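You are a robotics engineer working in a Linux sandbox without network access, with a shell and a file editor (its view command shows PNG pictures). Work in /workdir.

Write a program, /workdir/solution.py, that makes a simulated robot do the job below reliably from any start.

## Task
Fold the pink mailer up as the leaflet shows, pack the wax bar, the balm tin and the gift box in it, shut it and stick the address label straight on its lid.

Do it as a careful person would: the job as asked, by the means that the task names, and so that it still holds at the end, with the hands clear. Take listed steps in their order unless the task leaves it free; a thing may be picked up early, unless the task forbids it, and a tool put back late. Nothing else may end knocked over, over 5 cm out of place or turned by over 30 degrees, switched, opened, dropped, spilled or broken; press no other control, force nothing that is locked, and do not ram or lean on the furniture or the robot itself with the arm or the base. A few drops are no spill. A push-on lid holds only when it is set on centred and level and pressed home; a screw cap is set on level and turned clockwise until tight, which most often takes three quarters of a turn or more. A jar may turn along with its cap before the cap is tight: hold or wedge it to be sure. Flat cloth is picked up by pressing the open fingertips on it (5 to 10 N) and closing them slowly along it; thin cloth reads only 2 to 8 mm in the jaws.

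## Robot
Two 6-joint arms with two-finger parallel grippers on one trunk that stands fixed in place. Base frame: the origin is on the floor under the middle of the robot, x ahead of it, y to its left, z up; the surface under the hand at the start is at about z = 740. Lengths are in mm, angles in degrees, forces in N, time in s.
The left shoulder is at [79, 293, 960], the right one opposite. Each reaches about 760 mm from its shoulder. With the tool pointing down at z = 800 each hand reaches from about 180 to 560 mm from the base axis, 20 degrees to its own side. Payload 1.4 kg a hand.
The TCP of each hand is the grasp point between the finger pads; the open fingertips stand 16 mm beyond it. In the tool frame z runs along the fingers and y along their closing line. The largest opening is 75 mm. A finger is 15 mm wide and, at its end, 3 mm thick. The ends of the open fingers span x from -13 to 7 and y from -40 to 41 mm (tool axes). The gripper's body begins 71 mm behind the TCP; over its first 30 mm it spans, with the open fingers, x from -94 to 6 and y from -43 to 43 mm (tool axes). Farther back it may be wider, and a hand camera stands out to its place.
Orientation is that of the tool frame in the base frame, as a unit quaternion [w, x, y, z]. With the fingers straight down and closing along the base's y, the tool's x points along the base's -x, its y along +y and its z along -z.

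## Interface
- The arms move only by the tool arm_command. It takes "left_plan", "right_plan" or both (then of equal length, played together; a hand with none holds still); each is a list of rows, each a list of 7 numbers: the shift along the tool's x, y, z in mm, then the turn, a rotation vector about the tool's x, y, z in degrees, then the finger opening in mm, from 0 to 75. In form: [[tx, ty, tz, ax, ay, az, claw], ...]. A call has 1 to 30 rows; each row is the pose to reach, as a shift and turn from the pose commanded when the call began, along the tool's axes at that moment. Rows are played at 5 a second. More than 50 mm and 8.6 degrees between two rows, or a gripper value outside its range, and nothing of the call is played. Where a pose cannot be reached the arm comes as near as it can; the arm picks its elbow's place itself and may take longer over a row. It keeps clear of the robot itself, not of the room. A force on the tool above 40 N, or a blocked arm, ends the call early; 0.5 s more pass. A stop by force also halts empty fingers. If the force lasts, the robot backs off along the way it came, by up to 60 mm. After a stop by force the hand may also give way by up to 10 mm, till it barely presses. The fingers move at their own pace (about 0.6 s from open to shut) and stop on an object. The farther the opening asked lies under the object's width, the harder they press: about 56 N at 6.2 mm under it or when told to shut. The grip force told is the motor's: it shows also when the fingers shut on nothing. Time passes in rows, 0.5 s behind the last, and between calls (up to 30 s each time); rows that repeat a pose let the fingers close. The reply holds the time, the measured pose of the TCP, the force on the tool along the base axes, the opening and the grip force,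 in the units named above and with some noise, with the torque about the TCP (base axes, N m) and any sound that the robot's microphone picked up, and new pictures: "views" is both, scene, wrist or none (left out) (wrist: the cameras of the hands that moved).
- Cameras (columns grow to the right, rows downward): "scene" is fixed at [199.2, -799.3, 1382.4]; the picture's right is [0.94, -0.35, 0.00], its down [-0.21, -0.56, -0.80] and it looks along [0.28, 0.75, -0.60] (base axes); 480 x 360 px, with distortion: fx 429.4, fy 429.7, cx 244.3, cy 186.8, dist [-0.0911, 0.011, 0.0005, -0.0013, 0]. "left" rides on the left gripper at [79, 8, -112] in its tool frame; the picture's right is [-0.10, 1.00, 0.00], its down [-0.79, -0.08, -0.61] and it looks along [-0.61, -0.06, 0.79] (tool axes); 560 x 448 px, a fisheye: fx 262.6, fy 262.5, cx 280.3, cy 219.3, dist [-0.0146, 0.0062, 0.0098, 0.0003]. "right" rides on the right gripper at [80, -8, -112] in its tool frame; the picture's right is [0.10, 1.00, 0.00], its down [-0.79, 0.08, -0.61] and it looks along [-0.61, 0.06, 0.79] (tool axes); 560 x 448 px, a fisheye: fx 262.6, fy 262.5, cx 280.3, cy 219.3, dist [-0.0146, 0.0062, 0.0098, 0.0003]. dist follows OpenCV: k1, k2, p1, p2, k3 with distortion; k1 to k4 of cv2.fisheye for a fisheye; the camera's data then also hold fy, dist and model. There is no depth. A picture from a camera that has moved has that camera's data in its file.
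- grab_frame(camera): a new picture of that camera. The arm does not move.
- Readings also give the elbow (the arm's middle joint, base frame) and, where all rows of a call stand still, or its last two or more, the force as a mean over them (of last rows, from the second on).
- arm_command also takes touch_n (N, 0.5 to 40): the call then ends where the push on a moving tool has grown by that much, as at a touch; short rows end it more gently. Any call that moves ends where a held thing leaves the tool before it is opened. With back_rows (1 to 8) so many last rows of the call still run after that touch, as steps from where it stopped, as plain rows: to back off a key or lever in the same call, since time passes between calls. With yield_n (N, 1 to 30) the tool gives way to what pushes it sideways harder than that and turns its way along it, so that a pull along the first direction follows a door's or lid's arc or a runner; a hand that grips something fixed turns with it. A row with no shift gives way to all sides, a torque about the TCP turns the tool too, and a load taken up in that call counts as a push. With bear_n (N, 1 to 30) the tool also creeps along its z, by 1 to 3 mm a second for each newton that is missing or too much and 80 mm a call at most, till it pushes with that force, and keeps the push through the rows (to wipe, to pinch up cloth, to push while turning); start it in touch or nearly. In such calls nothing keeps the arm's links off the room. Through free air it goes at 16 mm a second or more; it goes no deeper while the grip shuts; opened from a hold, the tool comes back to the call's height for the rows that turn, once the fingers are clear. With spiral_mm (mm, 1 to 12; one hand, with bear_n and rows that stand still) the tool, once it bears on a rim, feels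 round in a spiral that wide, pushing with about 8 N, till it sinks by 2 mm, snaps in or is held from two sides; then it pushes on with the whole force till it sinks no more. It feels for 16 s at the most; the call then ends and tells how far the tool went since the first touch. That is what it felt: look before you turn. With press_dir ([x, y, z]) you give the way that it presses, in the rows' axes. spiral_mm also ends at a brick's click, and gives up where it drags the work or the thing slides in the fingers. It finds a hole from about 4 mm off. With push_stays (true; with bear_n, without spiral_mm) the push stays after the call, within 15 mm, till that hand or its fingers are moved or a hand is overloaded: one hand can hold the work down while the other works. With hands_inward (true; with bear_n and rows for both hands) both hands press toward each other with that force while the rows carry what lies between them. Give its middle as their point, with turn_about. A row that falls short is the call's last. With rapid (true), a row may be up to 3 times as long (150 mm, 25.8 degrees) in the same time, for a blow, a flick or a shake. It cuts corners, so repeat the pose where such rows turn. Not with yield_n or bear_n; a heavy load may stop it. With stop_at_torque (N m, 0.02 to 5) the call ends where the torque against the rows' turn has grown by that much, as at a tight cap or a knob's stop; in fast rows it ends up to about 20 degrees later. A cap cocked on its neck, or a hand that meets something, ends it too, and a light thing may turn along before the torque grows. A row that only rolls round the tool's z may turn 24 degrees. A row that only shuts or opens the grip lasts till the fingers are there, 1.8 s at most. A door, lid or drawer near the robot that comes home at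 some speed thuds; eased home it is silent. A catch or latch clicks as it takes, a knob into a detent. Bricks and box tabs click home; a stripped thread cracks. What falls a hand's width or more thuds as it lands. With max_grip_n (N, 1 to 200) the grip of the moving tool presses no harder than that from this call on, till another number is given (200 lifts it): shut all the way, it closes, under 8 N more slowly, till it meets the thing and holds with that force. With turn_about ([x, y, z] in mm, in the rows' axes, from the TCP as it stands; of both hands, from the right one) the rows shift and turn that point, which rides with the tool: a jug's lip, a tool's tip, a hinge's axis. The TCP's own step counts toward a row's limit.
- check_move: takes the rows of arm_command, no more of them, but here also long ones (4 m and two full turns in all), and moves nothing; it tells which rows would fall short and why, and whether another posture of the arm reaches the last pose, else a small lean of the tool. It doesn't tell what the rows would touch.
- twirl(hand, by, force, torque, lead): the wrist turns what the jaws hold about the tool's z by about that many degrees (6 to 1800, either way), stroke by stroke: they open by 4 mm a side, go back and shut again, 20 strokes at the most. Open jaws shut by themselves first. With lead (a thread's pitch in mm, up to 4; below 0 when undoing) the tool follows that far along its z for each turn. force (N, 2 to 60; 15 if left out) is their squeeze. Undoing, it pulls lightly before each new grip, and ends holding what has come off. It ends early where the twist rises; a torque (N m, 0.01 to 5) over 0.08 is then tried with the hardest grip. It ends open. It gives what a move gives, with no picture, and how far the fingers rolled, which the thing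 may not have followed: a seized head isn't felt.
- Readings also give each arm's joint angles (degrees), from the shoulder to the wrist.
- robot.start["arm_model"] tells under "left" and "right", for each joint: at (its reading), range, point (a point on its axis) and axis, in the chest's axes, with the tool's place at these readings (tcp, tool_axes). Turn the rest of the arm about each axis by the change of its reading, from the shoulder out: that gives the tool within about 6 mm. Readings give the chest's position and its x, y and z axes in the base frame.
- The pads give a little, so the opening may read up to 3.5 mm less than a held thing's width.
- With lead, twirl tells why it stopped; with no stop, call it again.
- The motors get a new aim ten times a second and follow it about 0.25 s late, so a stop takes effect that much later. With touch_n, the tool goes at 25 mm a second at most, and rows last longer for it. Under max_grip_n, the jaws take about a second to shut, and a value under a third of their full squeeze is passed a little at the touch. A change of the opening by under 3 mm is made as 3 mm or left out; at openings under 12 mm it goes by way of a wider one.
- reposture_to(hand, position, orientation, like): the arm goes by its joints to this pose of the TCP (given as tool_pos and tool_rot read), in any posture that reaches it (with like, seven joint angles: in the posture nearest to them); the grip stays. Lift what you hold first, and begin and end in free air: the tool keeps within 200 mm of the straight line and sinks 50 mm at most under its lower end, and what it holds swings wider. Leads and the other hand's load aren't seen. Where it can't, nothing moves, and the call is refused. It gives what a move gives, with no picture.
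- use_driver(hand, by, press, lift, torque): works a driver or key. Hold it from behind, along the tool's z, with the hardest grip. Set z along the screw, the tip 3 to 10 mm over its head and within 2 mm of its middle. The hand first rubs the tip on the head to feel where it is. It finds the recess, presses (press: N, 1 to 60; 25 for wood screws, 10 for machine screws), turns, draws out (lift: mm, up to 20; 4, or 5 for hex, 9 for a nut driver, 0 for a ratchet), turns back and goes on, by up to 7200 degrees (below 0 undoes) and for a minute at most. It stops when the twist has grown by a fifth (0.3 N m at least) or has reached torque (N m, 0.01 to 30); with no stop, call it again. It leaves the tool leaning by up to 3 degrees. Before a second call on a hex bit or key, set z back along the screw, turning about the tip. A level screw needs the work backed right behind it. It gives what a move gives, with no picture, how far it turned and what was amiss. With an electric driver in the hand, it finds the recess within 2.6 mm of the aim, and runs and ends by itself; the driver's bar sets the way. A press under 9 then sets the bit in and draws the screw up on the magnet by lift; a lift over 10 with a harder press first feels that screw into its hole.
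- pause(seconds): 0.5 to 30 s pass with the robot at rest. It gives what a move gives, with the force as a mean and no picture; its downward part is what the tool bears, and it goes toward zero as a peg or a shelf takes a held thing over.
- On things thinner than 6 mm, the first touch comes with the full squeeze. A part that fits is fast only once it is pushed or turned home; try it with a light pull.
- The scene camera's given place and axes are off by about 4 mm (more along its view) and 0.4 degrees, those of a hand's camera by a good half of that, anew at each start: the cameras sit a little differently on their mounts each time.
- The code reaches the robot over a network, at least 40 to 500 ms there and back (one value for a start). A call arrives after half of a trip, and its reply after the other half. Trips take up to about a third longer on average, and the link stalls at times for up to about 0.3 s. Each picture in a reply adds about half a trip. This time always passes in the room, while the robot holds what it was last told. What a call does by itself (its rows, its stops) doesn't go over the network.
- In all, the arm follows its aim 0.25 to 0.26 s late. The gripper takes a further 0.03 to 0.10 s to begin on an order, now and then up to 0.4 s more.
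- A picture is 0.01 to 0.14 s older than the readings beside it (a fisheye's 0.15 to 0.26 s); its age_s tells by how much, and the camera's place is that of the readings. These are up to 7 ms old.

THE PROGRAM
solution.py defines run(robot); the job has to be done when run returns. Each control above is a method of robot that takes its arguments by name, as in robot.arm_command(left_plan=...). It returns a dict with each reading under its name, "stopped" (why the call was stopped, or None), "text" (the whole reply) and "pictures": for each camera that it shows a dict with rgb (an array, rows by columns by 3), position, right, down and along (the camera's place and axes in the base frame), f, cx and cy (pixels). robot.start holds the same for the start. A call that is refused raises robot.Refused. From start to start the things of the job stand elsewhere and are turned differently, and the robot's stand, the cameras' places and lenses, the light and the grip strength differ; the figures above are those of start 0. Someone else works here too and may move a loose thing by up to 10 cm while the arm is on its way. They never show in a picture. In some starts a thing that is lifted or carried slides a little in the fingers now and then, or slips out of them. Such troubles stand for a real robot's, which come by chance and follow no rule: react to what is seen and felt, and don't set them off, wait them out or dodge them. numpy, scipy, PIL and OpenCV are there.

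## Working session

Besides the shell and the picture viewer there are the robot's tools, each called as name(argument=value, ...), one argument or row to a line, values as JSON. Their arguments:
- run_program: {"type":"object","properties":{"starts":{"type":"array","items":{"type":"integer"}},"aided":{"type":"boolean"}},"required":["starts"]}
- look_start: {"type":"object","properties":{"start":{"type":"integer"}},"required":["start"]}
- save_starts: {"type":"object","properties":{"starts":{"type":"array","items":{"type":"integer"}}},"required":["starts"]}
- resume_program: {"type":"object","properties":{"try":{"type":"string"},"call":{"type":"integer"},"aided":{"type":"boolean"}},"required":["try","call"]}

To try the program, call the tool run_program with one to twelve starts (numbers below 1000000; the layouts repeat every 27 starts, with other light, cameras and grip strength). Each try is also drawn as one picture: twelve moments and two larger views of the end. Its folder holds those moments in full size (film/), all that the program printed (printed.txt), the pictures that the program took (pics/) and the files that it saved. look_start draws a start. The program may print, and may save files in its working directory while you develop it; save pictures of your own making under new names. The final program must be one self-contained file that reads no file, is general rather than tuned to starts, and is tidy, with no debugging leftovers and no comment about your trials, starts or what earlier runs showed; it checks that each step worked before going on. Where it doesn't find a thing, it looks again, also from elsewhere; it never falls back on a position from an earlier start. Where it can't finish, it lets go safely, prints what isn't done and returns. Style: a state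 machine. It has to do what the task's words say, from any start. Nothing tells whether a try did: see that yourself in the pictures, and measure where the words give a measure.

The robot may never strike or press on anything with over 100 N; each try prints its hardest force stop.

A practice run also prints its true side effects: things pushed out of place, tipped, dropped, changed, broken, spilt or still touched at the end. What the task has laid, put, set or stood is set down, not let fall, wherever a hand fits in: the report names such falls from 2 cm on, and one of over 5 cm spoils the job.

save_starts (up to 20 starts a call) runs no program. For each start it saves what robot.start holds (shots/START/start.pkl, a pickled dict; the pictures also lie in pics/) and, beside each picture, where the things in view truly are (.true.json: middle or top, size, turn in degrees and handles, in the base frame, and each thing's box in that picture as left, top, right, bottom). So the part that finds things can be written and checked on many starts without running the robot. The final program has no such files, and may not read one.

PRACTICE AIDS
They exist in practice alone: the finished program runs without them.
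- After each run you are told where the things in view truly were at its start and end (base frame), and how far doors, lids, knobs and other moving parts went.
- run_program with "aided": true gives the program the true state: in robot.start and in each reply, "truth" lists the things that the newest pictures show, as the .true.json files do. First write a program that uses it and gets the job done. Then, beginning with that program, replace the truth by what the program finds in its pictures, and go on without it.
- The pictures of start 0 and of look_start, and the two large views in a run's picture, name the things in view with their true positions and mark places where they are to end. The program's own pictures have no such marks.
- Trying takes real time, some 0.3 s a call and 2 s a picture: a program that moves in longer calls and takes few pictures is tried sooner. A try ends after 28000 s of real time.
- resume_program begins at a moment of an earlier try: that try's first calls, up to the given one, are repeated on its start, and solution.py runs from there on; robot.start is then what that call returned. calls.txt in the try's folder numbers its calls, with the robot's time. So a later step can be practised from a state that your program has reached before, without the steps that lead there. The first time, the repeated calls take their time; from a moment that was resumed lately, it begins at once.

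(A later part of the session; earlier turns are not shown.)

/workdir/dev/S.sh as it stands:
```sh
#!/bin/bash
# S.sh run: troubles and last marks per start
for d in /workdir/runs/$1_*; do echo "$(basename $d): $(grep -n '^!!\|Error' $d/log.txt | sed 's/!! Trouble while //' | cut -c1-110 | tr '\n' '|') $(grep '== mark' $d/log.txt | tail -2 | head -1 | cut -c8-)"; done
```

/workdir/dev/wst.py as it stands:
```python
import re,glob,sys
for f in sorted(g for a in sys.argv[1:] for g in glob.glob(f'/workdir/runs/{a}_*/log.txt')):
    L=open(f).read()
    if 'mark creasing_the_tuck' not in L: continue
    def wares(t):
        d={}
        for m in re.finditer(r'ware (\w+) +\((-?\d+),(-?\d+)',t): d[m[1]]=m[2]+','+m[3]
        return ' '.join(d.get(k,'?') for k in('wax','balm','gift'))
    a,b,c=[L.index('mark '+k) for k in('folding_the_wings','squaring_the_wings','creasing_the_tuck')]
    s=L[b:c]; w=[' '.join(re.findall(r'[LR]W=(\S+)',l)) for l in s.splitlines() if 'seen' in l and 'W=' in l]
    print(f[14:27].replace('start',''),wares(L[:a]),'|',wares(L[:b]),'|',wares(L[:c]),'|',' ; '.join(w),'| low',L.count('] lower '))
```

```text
truly, parts that move: pink mailer front wall turns from 90 (shut) to 0 (open) degrees: 0 at the start, 0 to 147.1 on the way, 89.3 at the end; pink mailer left front ear turns from 90 (shut) to 0 (open) degrees: -0 at the start, -27.9 to 148.3 on the way, 89.5 at the end; pink mailer left outer wall turns from 90 (shut) to 0 (open) degrees: -0 at the start, -0 to 95.1 on the way, 89.6 at the end; pink mailer left wall top turns from 90 (shut) to 0 (open) degrees: 0 at the start, 0 to 98.3 on the way, 90.7 at the end; pink mailer right front ear turns from 90 (shut) to 0 (open) degrees: -0 at the start, -27.9 to 142.8 on the way, 89.5 at the end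; pink mailer left inner wall turns from 90 (shut) to 0 (open) degrees: 0 at the start, 0 to 108.1 on the way, 88.7 at the end; pink mailer back wall turns from 90 (shut) to 0 (open) degrees: -0 at the start, -0 to 91.2 on the way, 91.1 at the end; pink mailer right outer wall turns from 90 (shut) to 0 (open) degrees: -0 at the start, -0 to 96 on the way, 89.6 at the end

start 4023: the program ran to its end; ended at 395 s after 194 calls; force stops 0; side effects: none; picture: runs/156_start4023/film.png
truly, at the start (base frame, mm): pink mailer middle [362.0, -96.0, 741.0], turned -73.0 degrees; wax bar middle [435.0, 245.0, 753.0], turned -79.0 degrees; pink mailer inside top [366.0, -95.0, 743.0], turned -73.0 degrees; balm tin middle [350.0, 224.0, 753.0], turned -68.0 degrees; gift box middle [521.0, 266.0, 753.0], turned -72.0 degrees; address label middle [431.0, -420.0, 815.0], turned -54.0 degrees; order tray middle [435.0, 245.0, 744.0], turned -76.0 degrees; pink mailer left inner wall middle [303.0, 92.0, 741.0], turned to 0.0 degrees (shut 90.0, open 0.0); pink mailer left wall top middle [313.0, 58.0, 741.0], turned to 0.0 degrees (shut 90.0, open 0.0); pink mailer front wall middle [277.0, -123.0, 741.0], turned to 0.0 degrees (shut 90.0, open 0.0); pink mailer left back ear middle [411.0, 40.0, 741.0], turned to 0.0 degrees (shut 90.0, open 0.0); pink mailer left outer wall middle [324.0, 24.0, 741.0], turned to -0.0 degrees (shut 90.0, open 0.0); pink mailer left front ear middle [244.0, -13.0, 741.0], turned to -0.0 degrees (shut 90.0, open 0.0); pink mailer right front ear middle [313.0, -232.0, 741.0], turned to -0.0 degrees (shut 90.0, open 0.0); pink mailer left lid wing middle [499.0, 58.0, 741.0], turned to 0.0 degrees (shut 90.0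, open 0.0); pink mailer right outer wall middle [400.0, -216.0, 741.0], turned to -0.0 degrees (shut 90.0, open 0.0)
truly, at the end (base frame, mm): pink mailer middle [433.0, -18.0, 742.0], turned -84.0 degrees; wax bar middle [423.0, 278.0, 753.0], turned -87.0 degrees; pink mailer inside top [437.0, -17.0, 743.0], turned -84.0 degrees; balm tin middle [336.0, 268.0, 753.0], turned -76.0 degrees; gift box middle [511.0, 288.0, 753.0], turned -80.0 degrees; address label middle [431.0, -420.0, 815.0], turned -54.0 degrees; pink mailer left back ear middle [508.0, 106.0, 742.0], turned to 0.0 degrees (shut 90.0, open 0.0); pink mailer back wall middle [522.0, -8.0, 742.0], turned to -0.0 degrees (shut 90.0, open 0.0); pink mailer left outer wall middle [419.0, 108.0, 742.0], turned to 0.4 degrees (shut 90.0, open 0.0); pink mailer left front ear middle [350.0, 88.0, 770.0], turned to -11.8 degrees (shut 90.0, open 0.0); pink mailer left wall top middle [415.0, 143.0, 742.0], turned to -0.0 degrees (shut 90.0, open 0.0); pink mailer left lid wing middle [597.0, 107.0, 742.0], turned to 0.0 degrees (shut 90.0, open 0.0); pink mailer front wall middle [367.0, -25.0, 772.0], turned to 72.7 degrees (shut 90.0, open 0.0); pink mailer right inner wall middle [454.0, -214.0, 742.0], turned to -0.0 degrees (shut 90.0, open 0.0); pink mailer right back ear middle [533.0, -122.0, 742.0], turned to 0.7 degrees (shut 90.0, open 0.0); pink mailer right wall top middle [451.0, -179.0, 742.0], turned to 0.1 degrees (shut 90.0, open 0.0)
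truly, parts that move: pink mailer left inner wall turns from 90 (shut) to 0 (open) degrees: 0 at the start, 0 to 0 on the way, -0 at the end; pink mailer left wall top turns from 90 (shut) to 0 (open) degrees: 0 at the start, 0 to 0.1 on the way, -0 at the end; pink mailer front wall turns from 90 (shut) to 0 (open) degrees: 0 at the start, 0 to 146.9 on the way, 72.7 at the end; pink mailer left back ear turns from 90 (shut) to 0 (open) degrees: 0 at the start, 0 to 0 on the way, 0 at the end; pink mailer left outer wall turns from 90 (shut) to 0 (open) degrees: -0 at the start, -0 to 0.4 on the way, 0.4 at the end; pink mailer left front ear turns from 90 (shut) to 0 (open) degrees: -0 at the start, -27.9 to -0 on the way, -11.8 at the end; pink mailer right front ear turns from 90 (shut) to 0 (open) degrees: -0 at the start, -27.9 to 143.5 on the way, 83.4 at the end; pink mailer left lid wing turns from 90 (shut) to 0 (open) degrees: 0 at the start, 0 to 0.1 on the way, 0 at the end

start 4024: the program ran to its end; ended at 1352 s after 539 calls; force stops 0; side effects: none; picture: runs/156_start4024/film.png
truly, at the start (base frame, mm): pink mailer middle [430.0, -45.0, 741.0], turned -74.0 degrees; wax bar middle [477.0, 277.0, 753.0], turned -96.0 degrees; pink mailer inside top [434.0, -44.0, 743.0], turned -74.0 degrees; balm tin middle [389.0, 282.0, 753.0], turned -85.0 degrees; gift box middle [565.0, 272.0, 753.0], turned -89.0 degrees; address label middle [472.0, -365.0, 815.0], turned -92.0 degrees; pink mailer front wall middle [344.0, -69.0, 741.0], turned to 0.0 degrees (shut 90.0, open 0.0); pink mailer right front ear middle [377.0, -180.0, 741.0], turned to -0.0 degrees (shut 90.0, open 0.0); pink mailer right outer wall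 middle [464.0, -167.0, 741.0], turned to -0.0 degrees (shut 90.0, open 0.0); pink mailer left front ear middle [314.0, 42.0, 741.0], turned to -0.0 degrees (shut 90.0, open 0.0); pink mailer right wall top middle [474.0, -201.0, 741.0], turned to 0.0 degrees (shut 90.0, open 0.0); pink mailer right inner wall middle [483.0, -235.0, 741.0], turned to 0.0 degrees (shut 90.0, open 0.0); pink mailer left outer wall middle [396.0, 76.0, 741.0], turned to -0.0 degrees (shut 90.0, open 0.0); pink mailer back wall middle [516.0, -21.0, 741.0], turned to -0.0 degrees (shut 90.0, open 0.0); pink mailer right back ear middle [545.0, -132.0, 741.0], turned to 0.0 degrees (shut 90.0, open 0.0); pink mailer left wall top middle [386.0, 110.0, 741.0], turned to 0.0 degrees (shut 90.0, open 0.0)
truly, at the end (base frame, mm): address label middle [425.0, -45.0, 806.0], turned -92.0 degrees; pink mailer left wall top middle [425.0, 69.0, 807.0], turned to 89.7 degrees (shut 90.0, open 0.0); pink mailer right wall top middle [418.0, -111.0, 807.0], turned to 89.8 degrees (shut 90.0, open 0.0); pink mailer left outer wall middle [425.0, 73.0, 774.0], turned to 89.6 degrees (shut 90.0, open 0.0); pink mailer left lid wing middle [425.0, 60.0, 780.0], turned to 92.5 degrees (shut 90.0, open 0.0); pink mailer right outer wall middle [418.0, -114.0, 774.0], turned to 89.6 degrees (shut 90.0, open 0.0); pink mailer left inner wall middle [424.0, 66.0, 775.0], turned to 89.7 degrees (shut 90.0, open 0.0); pink mailer right lid wing middle [419.0, -102.0, 780.0], turned to 90.6 degrees (shut 90.0, open 0.0); pink mailer right inner wall middle [418.0, -107.0, 775.0], turned to 89.6 degrees (shut 90.0, open 0.0); pink mailer lid middle [421.0, -21.0, 804.0], turned to 91.3 degrees (shut 90.0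, open 0.0); pink mailer front wall middle [364.0, -19.0, 774.0], turned to 89.3 degrees (shut 90.0, open 0.0); order tray middle [477.0, 277.0, 744.0], turned -93.0 degrees; label feeder middle [510.0, -366.0, 777.0], turned -92.0 degrees
truly, parts that move: pink mailer front wall turns from 90 (shut) to 0 (open) degrees: 0 at the start, 0 to 147 on the way, 89.3 at the end; pink mailer right front ear turns from 90 (shut) to 0 (open) degrees: -0 at the start, -27.9 to 140.9 on the way, 89.5 at the end; pink mailer right outer wall turns from 90 (shut) to 0 (open) degrees: -0 at the start, -0 to 96.1 on the way, 89.6 at the end; pink mailer left front ear turns from 90 (shut) to 0 (open) degrees: -0 at the start, -27.9 to 147.8 on the way, 89.5 at the end; pink mailer right wall top turns from 90 (shut) to 0 (open) degrees: 0 at the start, 0 to 99 on the way, 89.8 at the end; pink mailer right inner wall turns from 90 (shut) to 0 (open) degrees: 0 at the start, -0.1 to 104.4 on the way, 89.6 at the end; pink mailer left outer wall turns from 90 (shut) to 0 (open) degrees: -0 at the start, -0 to 95.8 on the way, 89.6 at the end; pink mailer back wall turns from 90 (shut) to 0 (open) degrees: -0 at the start, -0 to 91.2 on the way, 91.1 at the end

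start 4025: the program ran to its end; ended at 1342 s after 570 calls; force stops 0; side effects: none; picture: runs/156_start4025/film.png
truly, at the start (base frame, mm): pink mailer middle [358.0, -97.0, 741.0], turned -100.0 degrees; wax bar middle [405.0, 232.0, 753.0], turned -88.0 degrees; pink mailer inside top [361.0, -98.0, 743.0], turned -100.0 degrees; balm tin middle [318.0, 223.0, 753.0], turned -77.0 degrees; gift box middle [493.0, 240.0, 753.0], turned -81.0 degrees; address label middle [403.0, -416.0, 815.0], turned -79.0 degrees; pink mailer right outer wall middle [336.0, -221.0, 741.0], turned to -0.0 degrees (shut 90.0, open 0.0); pink mailer right back ear middle [424.0, -225.0, 741.0], turned to 0.0 degrees (shut 90.0, open 0.0); pink mailer right wall top middle [330.0, -257.0, 741.0], turned to 0.0 degrees (shut 90.0, open 0.0); pink mailer back wall middle [445.0, -112.0, 741.0], turned to -0.0 degrees (shut 90.0, open 0.0); pink mailer right front ear middle [252.0, -196.0, 741.0], turned to -0.0 degrees (shut 90.0, open 0.0); pink mailer front wall middle [270.0, -82.0, 741.0], turned to 0.0 degrees (shut 90.0, open 0.0); pink mailer right inner wall middle [324.0, -291.0, 741.0], turned to 0.0 degrees (shut 90.0, open 0.0); pink mailer left inner wall middle [391.0, 97.0, 741.0], turned to 0.0 degrees (shut 90.0, open 0.0); pink mailer left front ear middle [291.0, 31.0, 741.0], turned to -0.0 degrees (shut 90.0, open 0.0); pink mailer left wall top middle [385.0, 62.0, 741.0], turned to 0.0 degrees (shut 90.0, open 0.0)
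truly, at the end (base frame, mm): address label middle [434.0, -35.0, 806.0], turned -91.0 degrees; pink mailer left wall top middle [429.0, 82.0, 807.0], turned to 78.5 degrees (shut 90.0, open 0.0); pink mailer right wall top middle [429.0, -98.0, 807.0], turned to 89.6 degrees (shut 90.0, open 0.0); pink mailer left outer wall middle [429.0, 85.0, 774.0], turned to 89.7 degrees (shut 90.0, open 0.0); pink mailer left inner wall middle [429.0, 78.0, 776.0], turned to 100.7 degrees (shut 90.0, open 0.0); pink mailer right outer wall middle [429.0, -102.0, 774.0], turned to 89.6 degrees (shut 90.0, open 0.0); pink mailer right lid wing middle [430.0, -90.0, 780.0], turned to 89.1 degrees (shut 90.0, open 0.0); pink mailer right inner wall middle [429.0, -94.0, 775.0], turned to 89.8 degrees (shut 90.0, open 0.0); order tray middle [405.0, 232.0, 744.0], turned -85.0 degrees; pink mailer lid middle [429.0, -8.0, 804.0], turned to 91.3 degrees (shut 90.0, open 0.0); pink mailer front wall middle [372.0, -8.0, 774.0], turned to 89.3 degrees (shut 90.0, open 0.0); label feeder middle [440.0, -408.0, 777.0], turned -79.0 degrees; mailer leaflet middle [785.0, -92.0, 873.0], turned -84.0 degrees
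truly, parts that move: pink mailer right outer wall turns from 90 (shut) to 0 (open) degrees: -0 at the start, -0 to 94.9 on the way, 89.6 at the end; pink mailer right back ear turns from 90 (shut) to 0 (open) degrees: 0 at the start, 0 to 144.6 on the way, 89.5 at the end; pink mailer right wall top turns from 90 (shut) to 0 (open) degrees: 0 at the start, 0 to 98.9 on the way, 89.6 at the end; pink mailer back wall turns from 90 (shut) to 0 (open) degrees: -0 at the start, -0.1 to 91.2 on the way, 91.1 at the end; pink mailer right front ear turns from 90 (shut) to 0 (open) degrees: -0 at the start, -29.8 to 140.3 on the way, 89.5 at the end; pink mailer front wall turns from 90 (shut) to 0 (open) degrees: 0 at the start, 0 to 147.6 on the way, 89.3 at the end; pink mailer right inner wall turns from 90 (shut) to 0 (open) degrees: 0 at the start, 0 to 99 on the way, 89.8 at the end; pink mailer left inner wall turns from 90 (shut) to 0 (open) degrees: 0 at the start, 0 to 110.7 on the way, 100.7 at the end

start 4026: the program ran to its end; ended at 1433 s after 540 calls; force stops 0; side effects: none; picture: runs/156_start4026/film.png
truly, at the start (base frame, mm): pink mailer middle [412.0, -94.0, 741.0], turned -110.0 degrees; wax bar middle [451.0, 249.0, 753.0], turned -87.0 degrees; pink mailer inside top [416.0, -95.0, 743.0], turned -110.0 degrees; balm tin middle [363.0, 240.0, 753.0], turned -76.0 degrees; gift box middle [538.0, 258.0, 753.0], turned -80.0 degrees; address label middle [419.0, -426.0, 815.0], turned -83.0 degrees; label feeder middle [457.0, -422.0, 777.0], turned -83.0 degrees; pink mailer right inner wall middle [345.0, -279.0, 741.0], turned to 0.0 degrees (shut 90.0, open 0.0); pink mailer right wall top middle [357.0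, -246.0, 741.0], turned to 0.0 degrees (shut 90.0, open 0.0); order tray middle [451.0, 249.0, 744.0], turned -84.0 degrees; pink mailer right outer wall middle [369.0, -212.0, 741.0], turned to -0.0 degrees (shut 90.0, open 0.0); pink mailer right front ear middle [290.0, -172.0, 741.0], turned to -0.0 degrees (shut 90.0, open 0.0); pink mailer right back ear middle [455.0, -232.0, 741.0], turned to 0.0 degrees (shut 90.0, open 0.0); pink mailer right lid wing middle [542.0, -253.0, 741.0], turned to 0.0 degrees (shut 90.0, open 0.0)
truly, at the end (base frame, mm): address label middle [420.0, -28.0, 806.0], turned -89.0 degrees; pink mailer left wall top middle [418.0, 87.0, 807.0], turned to 90.2 degrees (shut 90.0, open 0.0); pink mailer right wall top middle [419.0, -93.0, 806.0], turned to 91.1 degrees (shut 90.0, open 0.0); pink mailer left lid wing middle [419.0, 80.0, 780.0], turned to 89.1 degrees (shut 90.0, open 0.0); pink mailer left outer wall middle [418.0, 91.0, 774.0], turned to 89.6 degrees (shut 90.0, open 0.0); pink mailer right outer wall middle [419.0, -96.0, 774.0], turned to 89.6 degrees (shut 90.0, open 0.0); pink mailer right lid wing middle [420.0, -85.0, 780.0], turned to 89.1 degrees (shut 90.0, open 0.0); pink mailer left inner wall middle [418.0, 84.0, 775.0], turned to 89.2 degrees (shut 90.0, open 0.0); pink mailer right inner wall middle [419.0, -89.0, 774.0], turned to 88.3 degrees (shut 90.0, open 0.0); pink mailer lid middle [419.0, -3.0, 804.0], turned to 91.3 degrees (shut 90.0, open 0.0); order tray middle [451.0, 249.0, 744.0], turned -84.0 degrees; pink mailer front wall middle [362.0, -3.0, 774.0], turned to 89.3 degrees (shut 90.0, open 0.0); label feeder middle [457.0, -422.0, 777.0], turned -83.0 degrees
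truly, parts that move: pink mailer right inner wall turns from 90 (shut) to 0 (open) degrees: 0 at the start, 0 to 109.3 on the way, 88.3 at the end; pink mailer right wall top turns from 90 (shut) to 0 (open) degrees: 0 at the start, 0 to 98.4 on the way, 91.1 at the end; pink mailer right outer wall turns from 90 (shut) to 0 (open) degrees: -0 at the start, -0 to 95.4 on the way, 89.6 at the end; pink mailer right front ear turns from 90 (shut) to 0 (open) degrees: -0 at the start, -27.9 to 143 on the way, 89.5 at the end; pink mailer right back ear turns from 90 (shut) to 0 (open) degrees: 0 at the start, 0 to 143.4 on the way, 89.5 at the end; pink mailer right lid wing turns from 90 (shut) to 0 (open) degrees: 0 at the start, -1.5 to 150.2 on the way, 89.1 at the end; pink mailer front wall turns from 90 (shut) to 0 (open) degrees: 0 at the start, 0 to 147 on the way, 89.3 at the end; pink mailer back wall turns from 90 (shut) to 0 (open) degrees: -0 at the start, -0 to 91.2 on the way, 91.1 at the end

start 4027: the program ran to its end; ended at 1430 s after 596 calls; force stops 0; side effects: none; picture: runs/156_start4027/film.png
truly, at the start (base frame, mm): pink mailer middle [452.0, -150.0, 741.0], turned -86.0 degrees; wax bar middle [523.0, 169.0, 753.0], turned -98.0 degrees; pink mailer inside top [456.0, -150.0, 743.0], turned -86.0 degrees; balm tin middle [436.0, 177.0, 753.0], turned -87.0 degrees; gift box middle [611.0, 162.0, 753.0], turned -91.0 degrees; address label middle [502.0, -453.0, 815.0], turned -115.0 degrees; pink mailer right front ear middle [372.0, -271.0, 741.0], turned to -0.0 degrees (shut 90.0, open 0.0); pink mailer right outer wall middle [460.0, -276.0, 741.0], turned to -0.0 degrees (shut 90.0, open 0.0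); pink mailer right wall top middle [462.0, -312.0, 741.0], turned to 0.0 degrees (shut 90.0, open 0.0); pink mailer front wall middle [364.0, -156.0, 741.0], turned to 0.0 degrees (shut 90.0, open 0.0); pink mailer right inner wall middle [464.0, -347.0, 741.0], turned to 0.0 degrees (shut 90.0, open 0.0); pink mailer right back ear middle [547.0, -260.0, 741.0], turned to 0.0 degrees (shut 90.0, open 0.0); pink mailer back wall middle [541.0, -145.0, 741.0], turned to -0.0 degrees (shut 90.0, open 0.0); pink mailer left front ear middle [358.0, -41.0, 741.0], turned to -0.0 degrees (shut 90.0, open 0.0); label feeder middle [536.0, -469.0, 777.0], turned -115.0 degrees; pink mailer left outer wall middle [444.0, -25.0, 741.0], turned to -0.0 degrees (shut 90.0, open 0.0)
truly, at the end (base frame, mm): address label middle [420.0, -31.0, 806.0], turned -93.0 degrees; pink mailer left wall top middle [419.0, 85.0, 807.0], turned to 90.2 degrees (shut 90.0, open 0.0); pink mailer right wall top middle [410.0, -95.0, 807.0], turned to 88.6 degrees (shut 90.0, open 0.0); pink mailer left lid wing middle [420.0, 77.0, 780.0], turned to 89.5 degrees (shut 90.0, open 0.0); pink mailer left outer wall middle [419.0, 89.0, 774.0], turned to 89.6 degrees (shut 90.0, open 0.0); pink mailer right outer wall middle [410.0, -98.0, 774.0], turned to 89.6 degrees (shut 90.0, open 0.0); pink mailer right lid wing middle [412.0, -86.0, 780.0], turned to 91.7 degrees (shut 90.0, open 0.0); pink mailer left inner wall middle [419.0, 81.0, 775.0], turned to 89.2 degrees (shut 90.0, open 0.0); pink mailer right inner wall middle [410.0, -91.0, 775.0], turned to 90.8 degrees (shut 90.0, open 0.0); pink mailer lid middle [415.0, -5.0, 804.0], turned to 91.3 degrees (shut 90.0, open 0.0);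 pink mailer front wall middle [358.0, -2.0, 774.0], turned to 89.3 degrees (shut 90.0, open 0.0); order tray middle [523.0, 169.0, 744.0], turned -95.0 degrees; label feeder middle [536.0, -469.0, 777.0], turned -115.0 degrees
truly, parts that move: pink mailer right front ear turns from 90 (shut) to 0 (open) degrees: -0 at the start, -16.2 to 144 on the way, 89.5 at the end; pink mailer right outer wall turns from 90 (shut) to 0 (open) degrees: -0 at the start, -0 to 95.2 on the way, 89.6 at the end; pink mailer right wall top turns from 90 (shut) to 0 (open) degrees: 0 at the start, 0 to 98.9 on the way, 88.6 at the end; pink mailer front wall turns from 90 (shut) to 0 (open) degrees: 0 at the start, 0 to 142.3 on the way, 89.3 at the end; pink mailer right inner wall turns from 90 (shut) to 0 (open) degrees: 0 at the start, 0 to 108.2 on the way, 90.8 at the end; pink mailer right back ear turns from 90 (shut) to 0 (open) degrees: 0 at the start, 0 to 141.4 on the way, 89.5 at the end; pink mailer back wall turns from 90 (shut) to 0 (open) degrees: -0 at the start, -0 to 91.2 on the way, 91.1 at the end; pink mailer left front ear turns from 90 (shut) to 0 (open) degrees: -0 at the start, -16.2 to 146.8 on the way, 89.5 at the end

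start 4029: the program ran to its end; ended at 1402 s after 587 calls; force stops 0; side effects: none; picture: runs/156_start4029/film.png
truly, at the start (base frame, mm): pink mailer middle [373.0, -148.0, 741.0], turned -65.0 degrees; wax bar middle [467.0, 194.0, 753.0], turned -86.0 degrees; pink mailer inside top [377.0, -147.0, 743.0], turned -65.0 degrees; balm tin middle [379.0, 183.0, 753.0], turned -75.0 degrees; gift box middle [554.0, 205.0, 753.0], turned -79.0 degrees; address label middle [425.0, -460.0, 815.0], turned -108.0 degrees; pink mailer front wall middle [293.0, -186.0, 741.0], turned to 0.0 degrees (shut 90.0, open 0.0); pink mailer right front ear middle [342.0, -290.0, 741.0], turned to -0.0 degrees (shut 90.0, open 0.0); pink mailer right outer wall middle [426.0, -263.0, 741.0], turned to -0.0 degrees (shut 90.0, open 0.0); pink mailer right wall top middle [441.0, -295.0, 741.0], turned to 0.0 degrees (shut 90.0, open 0.0); pink mailer back wall middle [454.0, -111.0, 741.0], turned to -0.0 degrees (shut 90.0, open 0.0); pink mailer left front ear middle [245.0, -81.0, 741.0], turned to -0.0 degrees (shut 90.0, open 0.0); pink mailer right inner wall middle [456.0, -327.0, 741.0], turned to 0.0 degrees (shut 90.0, open 0.0); pink mailer right back ear middle [501.0, -216.0, 741.0], turned to 0.0 degrees (shut 90.0, open 0.0); pink mailer left outer wall middle [320.0, -34.0, 741.0], turned to -0.0 degrees (shut 90.0, open 0.0); pink mailer left wall top middle [305.0, -1.0, 741.0], turned to 0.0 degrees (shut 90.0, open 0.0)
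truly, at the end (base frame, mm): address label middle [408.0, -21.0, 806.0], turned -95.0 degrees; pink mailer left wall top middle [417.0, 97.0, 807.0], turned to 88.9 degrees (shut 90.0, open 0.0); pink mailer right wall top middle [405.0, -83.0, 807.0], turned to 89.5 degrees (shut 90.0, open 0.0); pink mailer left lid wing middle [418.0, 89.0, 780.0], turned to 89.1 degrees (shut 90.0, open 0.0); pink mailer left outer wall middle [417.0, 100.0, 774.0], turned to 89.6 degrees (shut 90.0, open 0.0); pink mailer right lid wing middle [407.0, -76.0, 780.0], turned to 89.1 degrees (shut 90.0, open 0.0); pink mailer right outer wall middle [405.0, -87.0, 774.0], turned to 89.6 degrees (shut 90.0, open 0.0); pink mailer left inner wall middle [417.0, 93.0, 775.0], turned to 90.5 degrees (shut 90.0, open 0.0); pink mailer right inner wall middle [405.0, -80.0, 775.0], turned to 89.8 degrees (shut 90.0, open 0.0); order tray middle [467.0, 194.0, 744.0], turned -83.0 degrees; pink mailer lid middle [411.0, 7.0, 804.0], turned to 91.3 degrees (shut 90.0, open 0.0); pink mailer front wall middle [354.0, 10.0, 774.0], turned to 89.3 degrees (shut 90.0, open 0.0); label feeder middle [462.0, -471.0, 777.0], turned -108.0 degrees
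truly, parts that move: pink mailer front wall turns from 90 (shut) to 0 (open) degrees: 0 at the start, 0 to 147.3 on the way, 89.3 at the end; pink mailer right front ear turns from 90 (shut) to 0 (open) degrees: -0 at the start, -28.3 to 139.6 on the way, 89.5 at the end; pink mailer right outer wall turns from 90 (shut) to 0 (open) degrees: -0 at the start, -0.1 to 94.3 on the way, 89.6 at the end; pink mailer right wall top turns from 90 (shut) to 0 (open) degrees: 0 at the start, 0 to 98.8 on the way, 89.5 at the end; pink mailer back wall turns from 90 (shut) to 0 (open) degrees: -0 at the start, -0.1 to 91.2 on the way, 91.1 at the end; pink mailer left front ear turns from 90 (shut) to 0 (open) degrees: -0 at the start, -28.3 to 149.3 on the way, 89.5 at the end; pink mailer right inner wall turns from 90 (shut) to 0 (open) degrees: 0 at the start, 0 to 109.5 on the way, 89.8 at the end; pink mailer right back ear turns from 90 (shut) to 0 (open) degrees: 0 at the start, 0 to 141.8 on the way, 89.5 at the end

start 4030: the program ran to its end; ended at 1393 s after 541 calls; force stops 0; side effects: none; picture: runs/156_start4030/film.png
truly, at the start (base frame, mm): pink mailer middle [448.0, -64.0, 741.0], turned -74.0 degrees; wax bar middle [529.0, 263.0, 753.0], turned -89.0 degrees; pink mailer inside top [452.0, -63.0, 743.0], turned -74.0 degrees; balm tin middle [441.0, 256.0, 753.0], turned -78.0 degrees; gift box middle [617.0, 270.0, 753.0], turned -82.0 degrees; address label middle [515.0, -437.0, 815.0], turned -79.0 degrees; label feeder middle [552.0, -430.0, 777.0], turned -79.0 degrees; pink mailer right inner wall middle [501.0, -254.0, 741.0], turned to 0.0 degrees (shut 90.0, open 0.0); pink mailer right front ear middle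 [395.0, -199.0, 741.0], turned to -0.0 degrees (shut 90.0, open 0.0); orange t-shirt middle [661.0, -619.0, 770.0], its own corners (two of the hem, then the upper outer ends) [[673.0, -651.0, 749.0], [679.0, -625.0, 741.0], [748.0, -561.0, 741.0], [562.0, -646.0, 742.0]], the middle of its top edge [645.0, -576.0, 742.0], 22% lying open; pink mailer right wall top middle [492.0, -220.0, 741.0], turned to 0.0 degrees (shut 90.0, open 0.0); order tray middle [529.0, 263.0, 744.0], turned -86.0 degrees; pink mailer right outer wall middle [482.0, -186.0, 741.0], turned to -0.0 degrees (shut 90.0, open 0.0); pink mailer left inner wall middle [395.0, 125.0, 741.0], turned to 0.0 degrees (shut 90.0, open 0.0)
truly, at the end (base frame, mm): address label middle [422.0, -28.0, 806.0], turned -91.0 degrees; pink mailer left wall top middle [423.0, 84.0, 807.0], turned to 90.0 degrees (shut 90.0, open 0.0); pink mailer right wall top middle [417.0, -96.0, 807.0], turned to 88.7 degrees (shut 90.0, open 0.0); pink mailer left lid wing middle [424.0, 76.0, 780.0], turned to 89.1 degrees (shut 90.0, open 0.0); pink mailer left outer wall middle [423.0, 88.0, 774.0], turned to 89.6 degrees (shut 90.0, open 0.0); pink mailer right lid wing middle [419.0, -88.0, 780.0], turned to 89.1 degrees (shut 90.0, open 0.0); pink mailer right outer wall middle [417.0, -99.0, 774.0], turned to 89.6 degrees (shut 90.0, open 0.0); pink mailer left inner wall middle [423.0, 81.0, 775.0], turned to 89.4 degrees (shut 90.0, open 0.0); pink mailer right inner wall middle [417.0, -92.0, 775.0], turned to 90.7 degrees (shut 90.0, open 0.0); pink mailer lid middle [420.0, -6.0, 804.0], turned to 91.3 degrees (shut 90.0, open 0.0); pink mailer front wall middle [363.0, -4.0, 774.0], turned to 89.3 degrees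 (shut 90.0, open 0.0); order tray middle [529.0, 263.0, 744.0], turned -86.0 degrees; label feeder middle [552.0, -430.0, 777.0], turned -79.0 degrees
truly, parts that move: pink mailer right inner wall turns from 90 (shut) to 0 (open) degrees: 0 at the start, 0 to 104.4 on the way, 90.7 at the end; pink mailer right front ear turns from 90 (shut) to 0 (open) degrees: -0 at the start, -28.3 to 141.7 on the way, 89.5 at the end; pink mailer right wall top turns from 90 (shut) to 0 (open) degrees: 0 at the start, 0 to 98.1 on the way, 88.7 at the end; pink mailer right outer wall turns from 90 (shut) to 0 (open) degrees: -0 at the start, -0 to 95.4 on the way, 89.6 at the end; pink mailer left inner wall turns from 90 (shut) to 0 (open) degrees: 0 at the start, 0 to 99 on the way, 89.4 at the end; pink mailer left wall top turns from 90 (shut) to 0 (open) degrees: 0 at the start, 0 to 98.5 on the way, 90 at the end; pink mailer left front ear turns from 90 (shut) to 0 (open) degrees: -0 at the start, -28.3 to 149.1 on the way, 89.5 at the end; pink mailer left outer wall turns from 90 (shut) to 0 (open) degrees: -0 at the start, -0 to 95.5 on the way, 89.6 at the end

start 4031: the program ran to its end; ended at 1321 s after 539 calls; force stops 0; side effects: none; picture: runs/156_start4031/film.png
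truly, at the start (base frame, mm): pink mailer middle [363.0, 31.0, 741.0], turned -66.0 degrees; wax bar middle [401.0, 344.0, 753.0], turned -106.0 degrees; pink mailer inside top [366.0, 33.0, 743.0], turned -66.0 degrees; balm tin middle [315.0, 364.0, 753.0], turned -95.0 degrees; gift box middle [486.0, 325.0, 753.0], turned -99.0 degrees; address label middle [377.0, -346.0, 815.0], turned -80.0 degrees; pink mailer front wall middle [282.0, -5.0, 741.0], turned to 0.0 degrees (shut 90.0, open 0.0); pink mailer right front ear middle [331.0, -110.0, 741.0], turned to -0.0 degrees (shut 90.0, open 0.0); pink mailer left front ear middle [235.0, 100.0, 741.0], turned to -0.0 degrees (shut 90.0, open 0.0); pink mailer right outer wall middle [415.0, -83.0, 741.0], turned to -0.0 degrees (shut 90.0, open 0.0); pink mailer left inner wall middle [281.0, 211.0, 741.0], turned to 0.0 degrees (shut 90.0, open 0.0); pink mailer left wall top middle [296.0, 179.0, 741.0], turned to 0.0 degrees (shut 90.0, open 0.0); pink mailer right wall top middle [430.0, -116.0, 741.0], turned to 0.0 degrees (shut 90.0, open 0.0); pink mailer left outer wall middle [310.0, 146.0, 741.0], turned to -0.0 degrees (shut 90.0, open 0.0); pink mailer left back ear middle [395.0, 172.0, 741.0], turned to 0.0 degrees (shut 90.0, open 0.0); pink mailer right inner wall middle [444.0, -148.0, 741.0], turned to 0.0 degrees (shut 90.0, open 0.0)
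truly, at the end (base frame, mm): address label middle [438.0, -28.0, 806.0], turned -77.0 degrees; pink mailer right wall top middle [456.0, -97.0, 807.0], turned to 89.8 degrees (shut 90.0, open 0.0); pink mailer left wall top middle [410.0, 78.0, 807.0], turned to 90.3 degrees (shut 90.0, open 0.0); pink mailer right lid wing middle [455.0, -89.0, 780.0], turned to 89.1 degrees (shut 90.0, open 0.0); pink mailer right outer wall middle [456.0, -100.0, 774.0], turned to 89.6 degrees (shut 90.0, open 0.0); pink mailer left lid wing middle [413.0, 70.0, 780.0], turned to 89.1 degrees (shut 90.0, open 0.0); pink mailer left outer wall middle [409.0, 81.0, 774.0], turned to 89.6 degrees (shut 90.0, open 0.0); pink mailer right inner wall middle [455.0, -93.0, 775.0], turned to 89.5 degrees (shut 90.0, open 0.0); pink mailer left inner wall middle [411.0, 74.0, 774.0], turned to 89.1 degrees (shut 90.0, open 0.0); pink mailer lid middle [433.0, -10.0, 804.0], turned to 91.3 degrees (shut 90.0, open 0.0); label feeder middle [415.0, -339.0, 777.0], turned -80.0 degrees; pink mailer front wall middle [378.0, -24.0, 774.0], turned to 89.3 degrees (shut 90.0, open 0.0); order tray middle [401.0, 344.0, 744.0], turned -103.0 degrees; mailer leaflet middle [779.0, 18.0, 873.0], turned -102.0 degrees; orange t-shirt middle [561.0, -519.0, 770.0], its own corners (two of the hem, then the upper outer ends) [[573.0, -551.0, 749.0], [579.0, -525.0, 741.0], [648.0, -461.0, 741.0], [462.0, -546.0, 742.0]], the middle of its top edge [545.0, -476.0, 742.0], 22% lying open
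truly, parts that move: pink mailer front wall turns from 90 (shut) to 0 (open) degrees: 0 at the start, 0 to 148.4 on the way, 89.3 at the end; pink mailer right front ear turns from 90 (shut) to 0 (open) degrees: -0 at the start, -33.2 to 144.5 on the way, 89.5 at the end; pink mailer left front ear turns from 90 (shut) to 0 (open) degrees: -0 at the start, -33.2 to 146.5 on the way, 89.5 at the end; pink mailer right outer wall turns from 90 (shut) to 0 (open) degrees: -0 at the start, -0 to 95.7 on the way, 89.6 at the end; pink mailer left inner wall turns from 90 (shut) to 0 (open) degrees: 0 at the start, 0 to 99 on the way, 89.1 at the end; pink mailer left wall top turns from 90 (shut) to 0 (open) degrees: 0 at the start, 0 to 99.2 on the way, 90.3 at the end; pink mailer right wall top turns from 90 (shut) to 0 (open) degrees: 0 at the start, 0 to 99.1 on the way, 89.8 at the end; pink mailer left outer wall turns from 90 (shut) to 0 (open) degrees: -0 at the start, -0 to 96.1 on the way, 89.6 at the end

start 4034: the program ran to its end; ended at 1454 s after 576 calls; force stops 1, the hardest at 40 N; side effects: none; picture: runs/156_start4034/film.png
truly, at the start (base frame, mm): pink mailer middle [441.0, -55.0, 741.0], turned -81.0 degrees; wax bar middle [502.0, 283.0, 753.0], turned -89.0 degrees; pink mailer inside top [445.0, -55.0, 743.0], turned -81.0 degrees; balm tin middle [414.0, 278.0, 753.0], turned -78.0 degrees; gift box middle [590.0, 289.0, 753.0], turned -82.0 degrees; address label middle [507.0, -346.0, 815.0], turned -84.0 degrees; label feeder middle [545.0, -342.0, 777.0], turned -84.0 degrees; pink mailer right inner wall middle [472.0, -250.0, 741.0], turned to 0.0 degrees (shut 90.0, open 0.0); pink mailer right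 front ear middle [373.0, -183.0, 741.0], turned to -0.0 degrees (shut 90.0, open 0.0); order tray middle [502.0, 283.0, 744.0], turned -86.0 degrees; pink mailer right wall top middle [467.0, -215.0, 741.0], turned to 0.0 degrees (shut 90.0, open 0.0); pink mailer right outer wall middle [461.0, -180.0, 741.0], turned to -0.0 degrees (shut 90.0, open 0.0)
truly, at the end (base frame, mm): address label middle [419.0, -51.0, 806.0], turned -92.0 degrees; pink mailer left wall top middle [419.0, 59.0, 806.0], turned to 91.2 degrees (shut 90.0, open 0.0); pink mailer right wall top middle [416.0, -121.0, 807.0], turned to 89.6 degrees (shut 90.0, open 0.0); pink mailer left outer wall middle [419.0, 63.0, 774.0], turned to 89.6 degrees (shut 90.0, open 0.0); pink mailer left lid wing middle [420.0, 51.0, 780.0], turned to 90.6 degrees (shut 90.0, open 0.0); pink mailer right lid wing middle [417.0, -113.0, 780.0], turned to 89.3 degrees (shut 90.0, open 0.0); pink mailer right outer wall middle [416.0, -124.0, 774.0], turned to 89.6 degrees (shut 90.0, open 0.0); pink mailer left inner wall middle [419.0, 55.0, 774.0], turned to 88.2 degrees (shut 90.0, open 0.0); pink mailer right inner wall middle [416.0, -117.0, 775.0], turned to 89.8 degrees (shut 90.0, open 0.0); pink mailer lid middle [418.0, -31.0, 804.0], turned to 91.3 degrees (shut 90.0, open 0.0); pink mailer front wall middle [360.0, -30.0, 774.0], turned to 89.3 degrees (shut 90.0, open 0.0); order tray middle [502.0, 283.0, 744.0], turned -86.0 degrees; label feeder middle [545.0, -342.0, 777.0], turned -84.0 degrees
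truly, parts that move: pink mailer right inner wall turns from 90 (shut) to 0 (open) degrees: 0 at the start, 0 to 111.9 on the way, 89.8 at the end; pink mailer right front ear turns from 90 (shut) to 0 (open) degrees: -0 at the start, -27.9 to 142.1 on the way, 89.5 at the end; pink mailer right wall top turns from 90 (shut) to 0 (open) degrees: 0 at the start, 0 to 98.3 on the way, 89.6 at the end; pink mailer right outer wall turns from 90 (shut) to 0 (open) degrees: -0 at the start, -0 to 95.3 on the way, 89.6 at the end; pink mailer front wall turns from 90 (shut) to 0 (open) degrees: 0 at the start, 0 to 147.1 on the way, 89.3 at the end; pink mailer left front ear turns from 90 (shut) to 0 (open) degrees: -0 at the start, -27.9 to 147.2 on the way, 89.5 at the end; pink mailer right back ear turns from 90 (shut) to 0 (open) degrees: 0 at the start, 0 to 146.1 on the way, 89.5 at the end; pink mailer back wall turns from 90 (shut) to 0 (open) degrees: -0 at the start, -0 to 91.2 on the way, 91.1 at the end
```

```bash
cd /workdir && cp bak/final_149.py solution.py; dev/S.sh 156 | cut -c1-200; python3 dev/wst.py 156 | cut -d'|' -f4-; awk '/mark folding_the_left_ears/{f=1} f' runs/156_start4023*/log.txt | head -50 | cut -c1-200
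```

```text
156_start2046:   None 527 t 1253.7
156_start3060:   None 579 t 1427.6
156_start3061: 171:packing: the balm tin has been moved.|  None 609 t 1377.8
156_start4023: 41:folding the right ears: the finger does not bear on the right back ear.|48:folding the right ears: the finger does not bear on the right back ear.|55:folding the right ears: the fing
156_start4024:   None 539 t 1351.0
156_start4025:   None 570 t 1341.6
156_start4026:   None 540 t 1431.8
156_start4027: 18:raising the front wall: the front has slipped off the finger.|  None 596 t 1429.8
156_start4029: 32:raising the front wall: the front stands at 50 degrees.|  None 587 t 1401.7
156_start4030:   None 541 t 1391.7
156_start4031:   None 539 t 1320.0
156_start4034:   None 576 t 1452.6
 89/88 91/89 ; 86/89 | low 2
 89/89 90/89 | low 2
 88/89 88/89 | low 3
 86/87 90/90 ; 92/93 | low 2
 88/88 91/88 ; 86/88 ; 91/88 ; 86/88 | low 2
 89/89 90/89 | low 2
 89/89 86/88 | low 2
 89/88 91/88 ; 86/88 | low 2
 88/88 87/88 | low 2
 89/89 92/89 ; 88/89 | low 2
 89/87 91/89 | low 3
```

```bash
cd /workdir && dev/S.sh 156 | grep 4023; awk '/mark folding_the_right_ears/{f=1} f' runs/156_start4023*/log.txt | head -48 | cut -c1-200; echo; awk '/mark squaring/{f=1} /mark creasing/{f=0} f' runs/156_start4025*/log.txt | grep seen | cut -c1-200;  awk '/mark squaring/{f=1} /mark creasing/{f=0} f' runs/156_start4024*/log.txt | grep seen | cut -c1-200
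```

```text
156_start4023: 41:folding the right ears: the finger does not bear on the right back ear.|48:folding the right ears: the finger does not bear on the right back ear.|55:folding the right ears: the finger does not bear on the right back ear.|62:folding the right ears: the finger does not bear on the right back ear.|69:folding the right ears: the finger does not bear on the right back ear.|70:!! Not done: folding the right ears, and the steps after it.|  None 194 t 395.1
== mark folding_the_right_ears 101 t 192.6
   place [450. -66.  -8.  14.  17.]
[106] seen (448,-67,4) [ 0.5  2.  -0.2] sh0.99 
[110] swept front=74.1 LFE=-12 RFE=143 | l (47,33,1) (-3,-1,-7) F(2,-1,25) w60 r (-32,-53,33) (-7,1,-2) F(1,-1,0) w24
[116] seen (448,-68,4) [-0.   1.4 -0.2] sh0.99 front=73/73 RFE=86/84
[119] seen (448,-67,4) [-0.   2.3 -0.1] sh1.00 
[124] ('toe', 3.1, -40.1, 6.2) front=72.7 RFE=84 | r (72,-74,12) (0,38,6) F(4,0,-1) w60

!! Trouble while folding the right ears: the finger does not bear on the right back ear.
[131] seen (448,-68,4) [-0.3  1.1 -0.3] sh1.00 
== mark folding_the_right_ears+ 131 t 264.5
   place [450. -66.  -8.  15.  17.]
[134] seen (448,-67,4) [0.3 2.6 0.1] sh1.00 
[139] ('toe', 3.2, -43.9, 6.2)  | r (71,-70,13) (-1,42,6) F(1,0,-1) w60

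!! Trouble while folding the right ears: the finger does not bear on the right back ear.
[146] seen (447,-68,3) [-0.5  1.3 -0.3] sh1.00 
== mark folding_the_right_ears++ 146 t 295.6
   place [450. -66.  -8.  15.  17.]
[149] seen (448,-67,4) [ 0.4  1.9 -0. ] sh1.00 
[154] ('toe', 0.9, 10.1, 2.8)  | r (72,-123,5) (0,-11,1) F(2,-8,0) w60

!! Trouble while folding the right ears: the finger does not bear on the right back ear.
[161] seen (447,-68,4) [-0.9  1.5 -0.1] sh1.00 
== mark folding_the_right_ears+++ 161 t 326.2
   place [450. -66.  -8.  15.  17.]
[164] seen (448,-67,4) [ 0.  2. -0.] sh1.00 
[169] ('toe', 3.4, -51.6, 6.6)  | r (67,-62,13) (-4,50,7) F(1,-1,-1) w60

!! Trouble while folding the right ears: the finger does not bear on the right back ear.
[176] seen (447,-68,4) [-0.8  1.2 -0.1] sh1.00 
== mark folding_the_right_ears++++ 176 t 358.0
   place [450. -66.  -8.  15.  17.]
[179] seen (448,-67,4) [-0.1  2.2 -0.1] sh1.00 
[184] ('toe', 0.9, 10.6, 3.0)  | r (73,-123,5) (1,-11,1) F(0,-9,-1) w60

!! Trouble while folding the right ears: the finger does not bear on the right back ear.
!! Not done: folding the right ears, and the steps after it.
== mark None 194 t 395.1
== mark end 194 t 395.1
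real 665.25 cpu 53.62 pics 61

[459] seen (432,-8,2) [-0.8  0.   0. ] sh0.98 LW=88/88 RW=91/88
[462] seen (434,-7,2) [ 0.9  0.8 -0.3] sh0.98 RW=86/88
[477] seen (437,-8,2) [-0.4 -0.1  0. ] sh0.98 RW=91/88
[480] seen (438,-7,2) [ 1.2  0.4 -0.1] sh0.98 RW=86/88
[426] seen (428,-19,0) [-0.3  0.3 -0.1] sh0.98 LW=86/87 RW=90/90
[429] seen (430,-17,0) [ 1.2  1.5 -0.1] sh0.99 
[444] seen (431,-22,0) [-0.7  0.6 -0. ] sh0.98 LW=92/93
[447] seen (433,-21,0) [ 0.7  1.3 -0.2] sh0.98 
```

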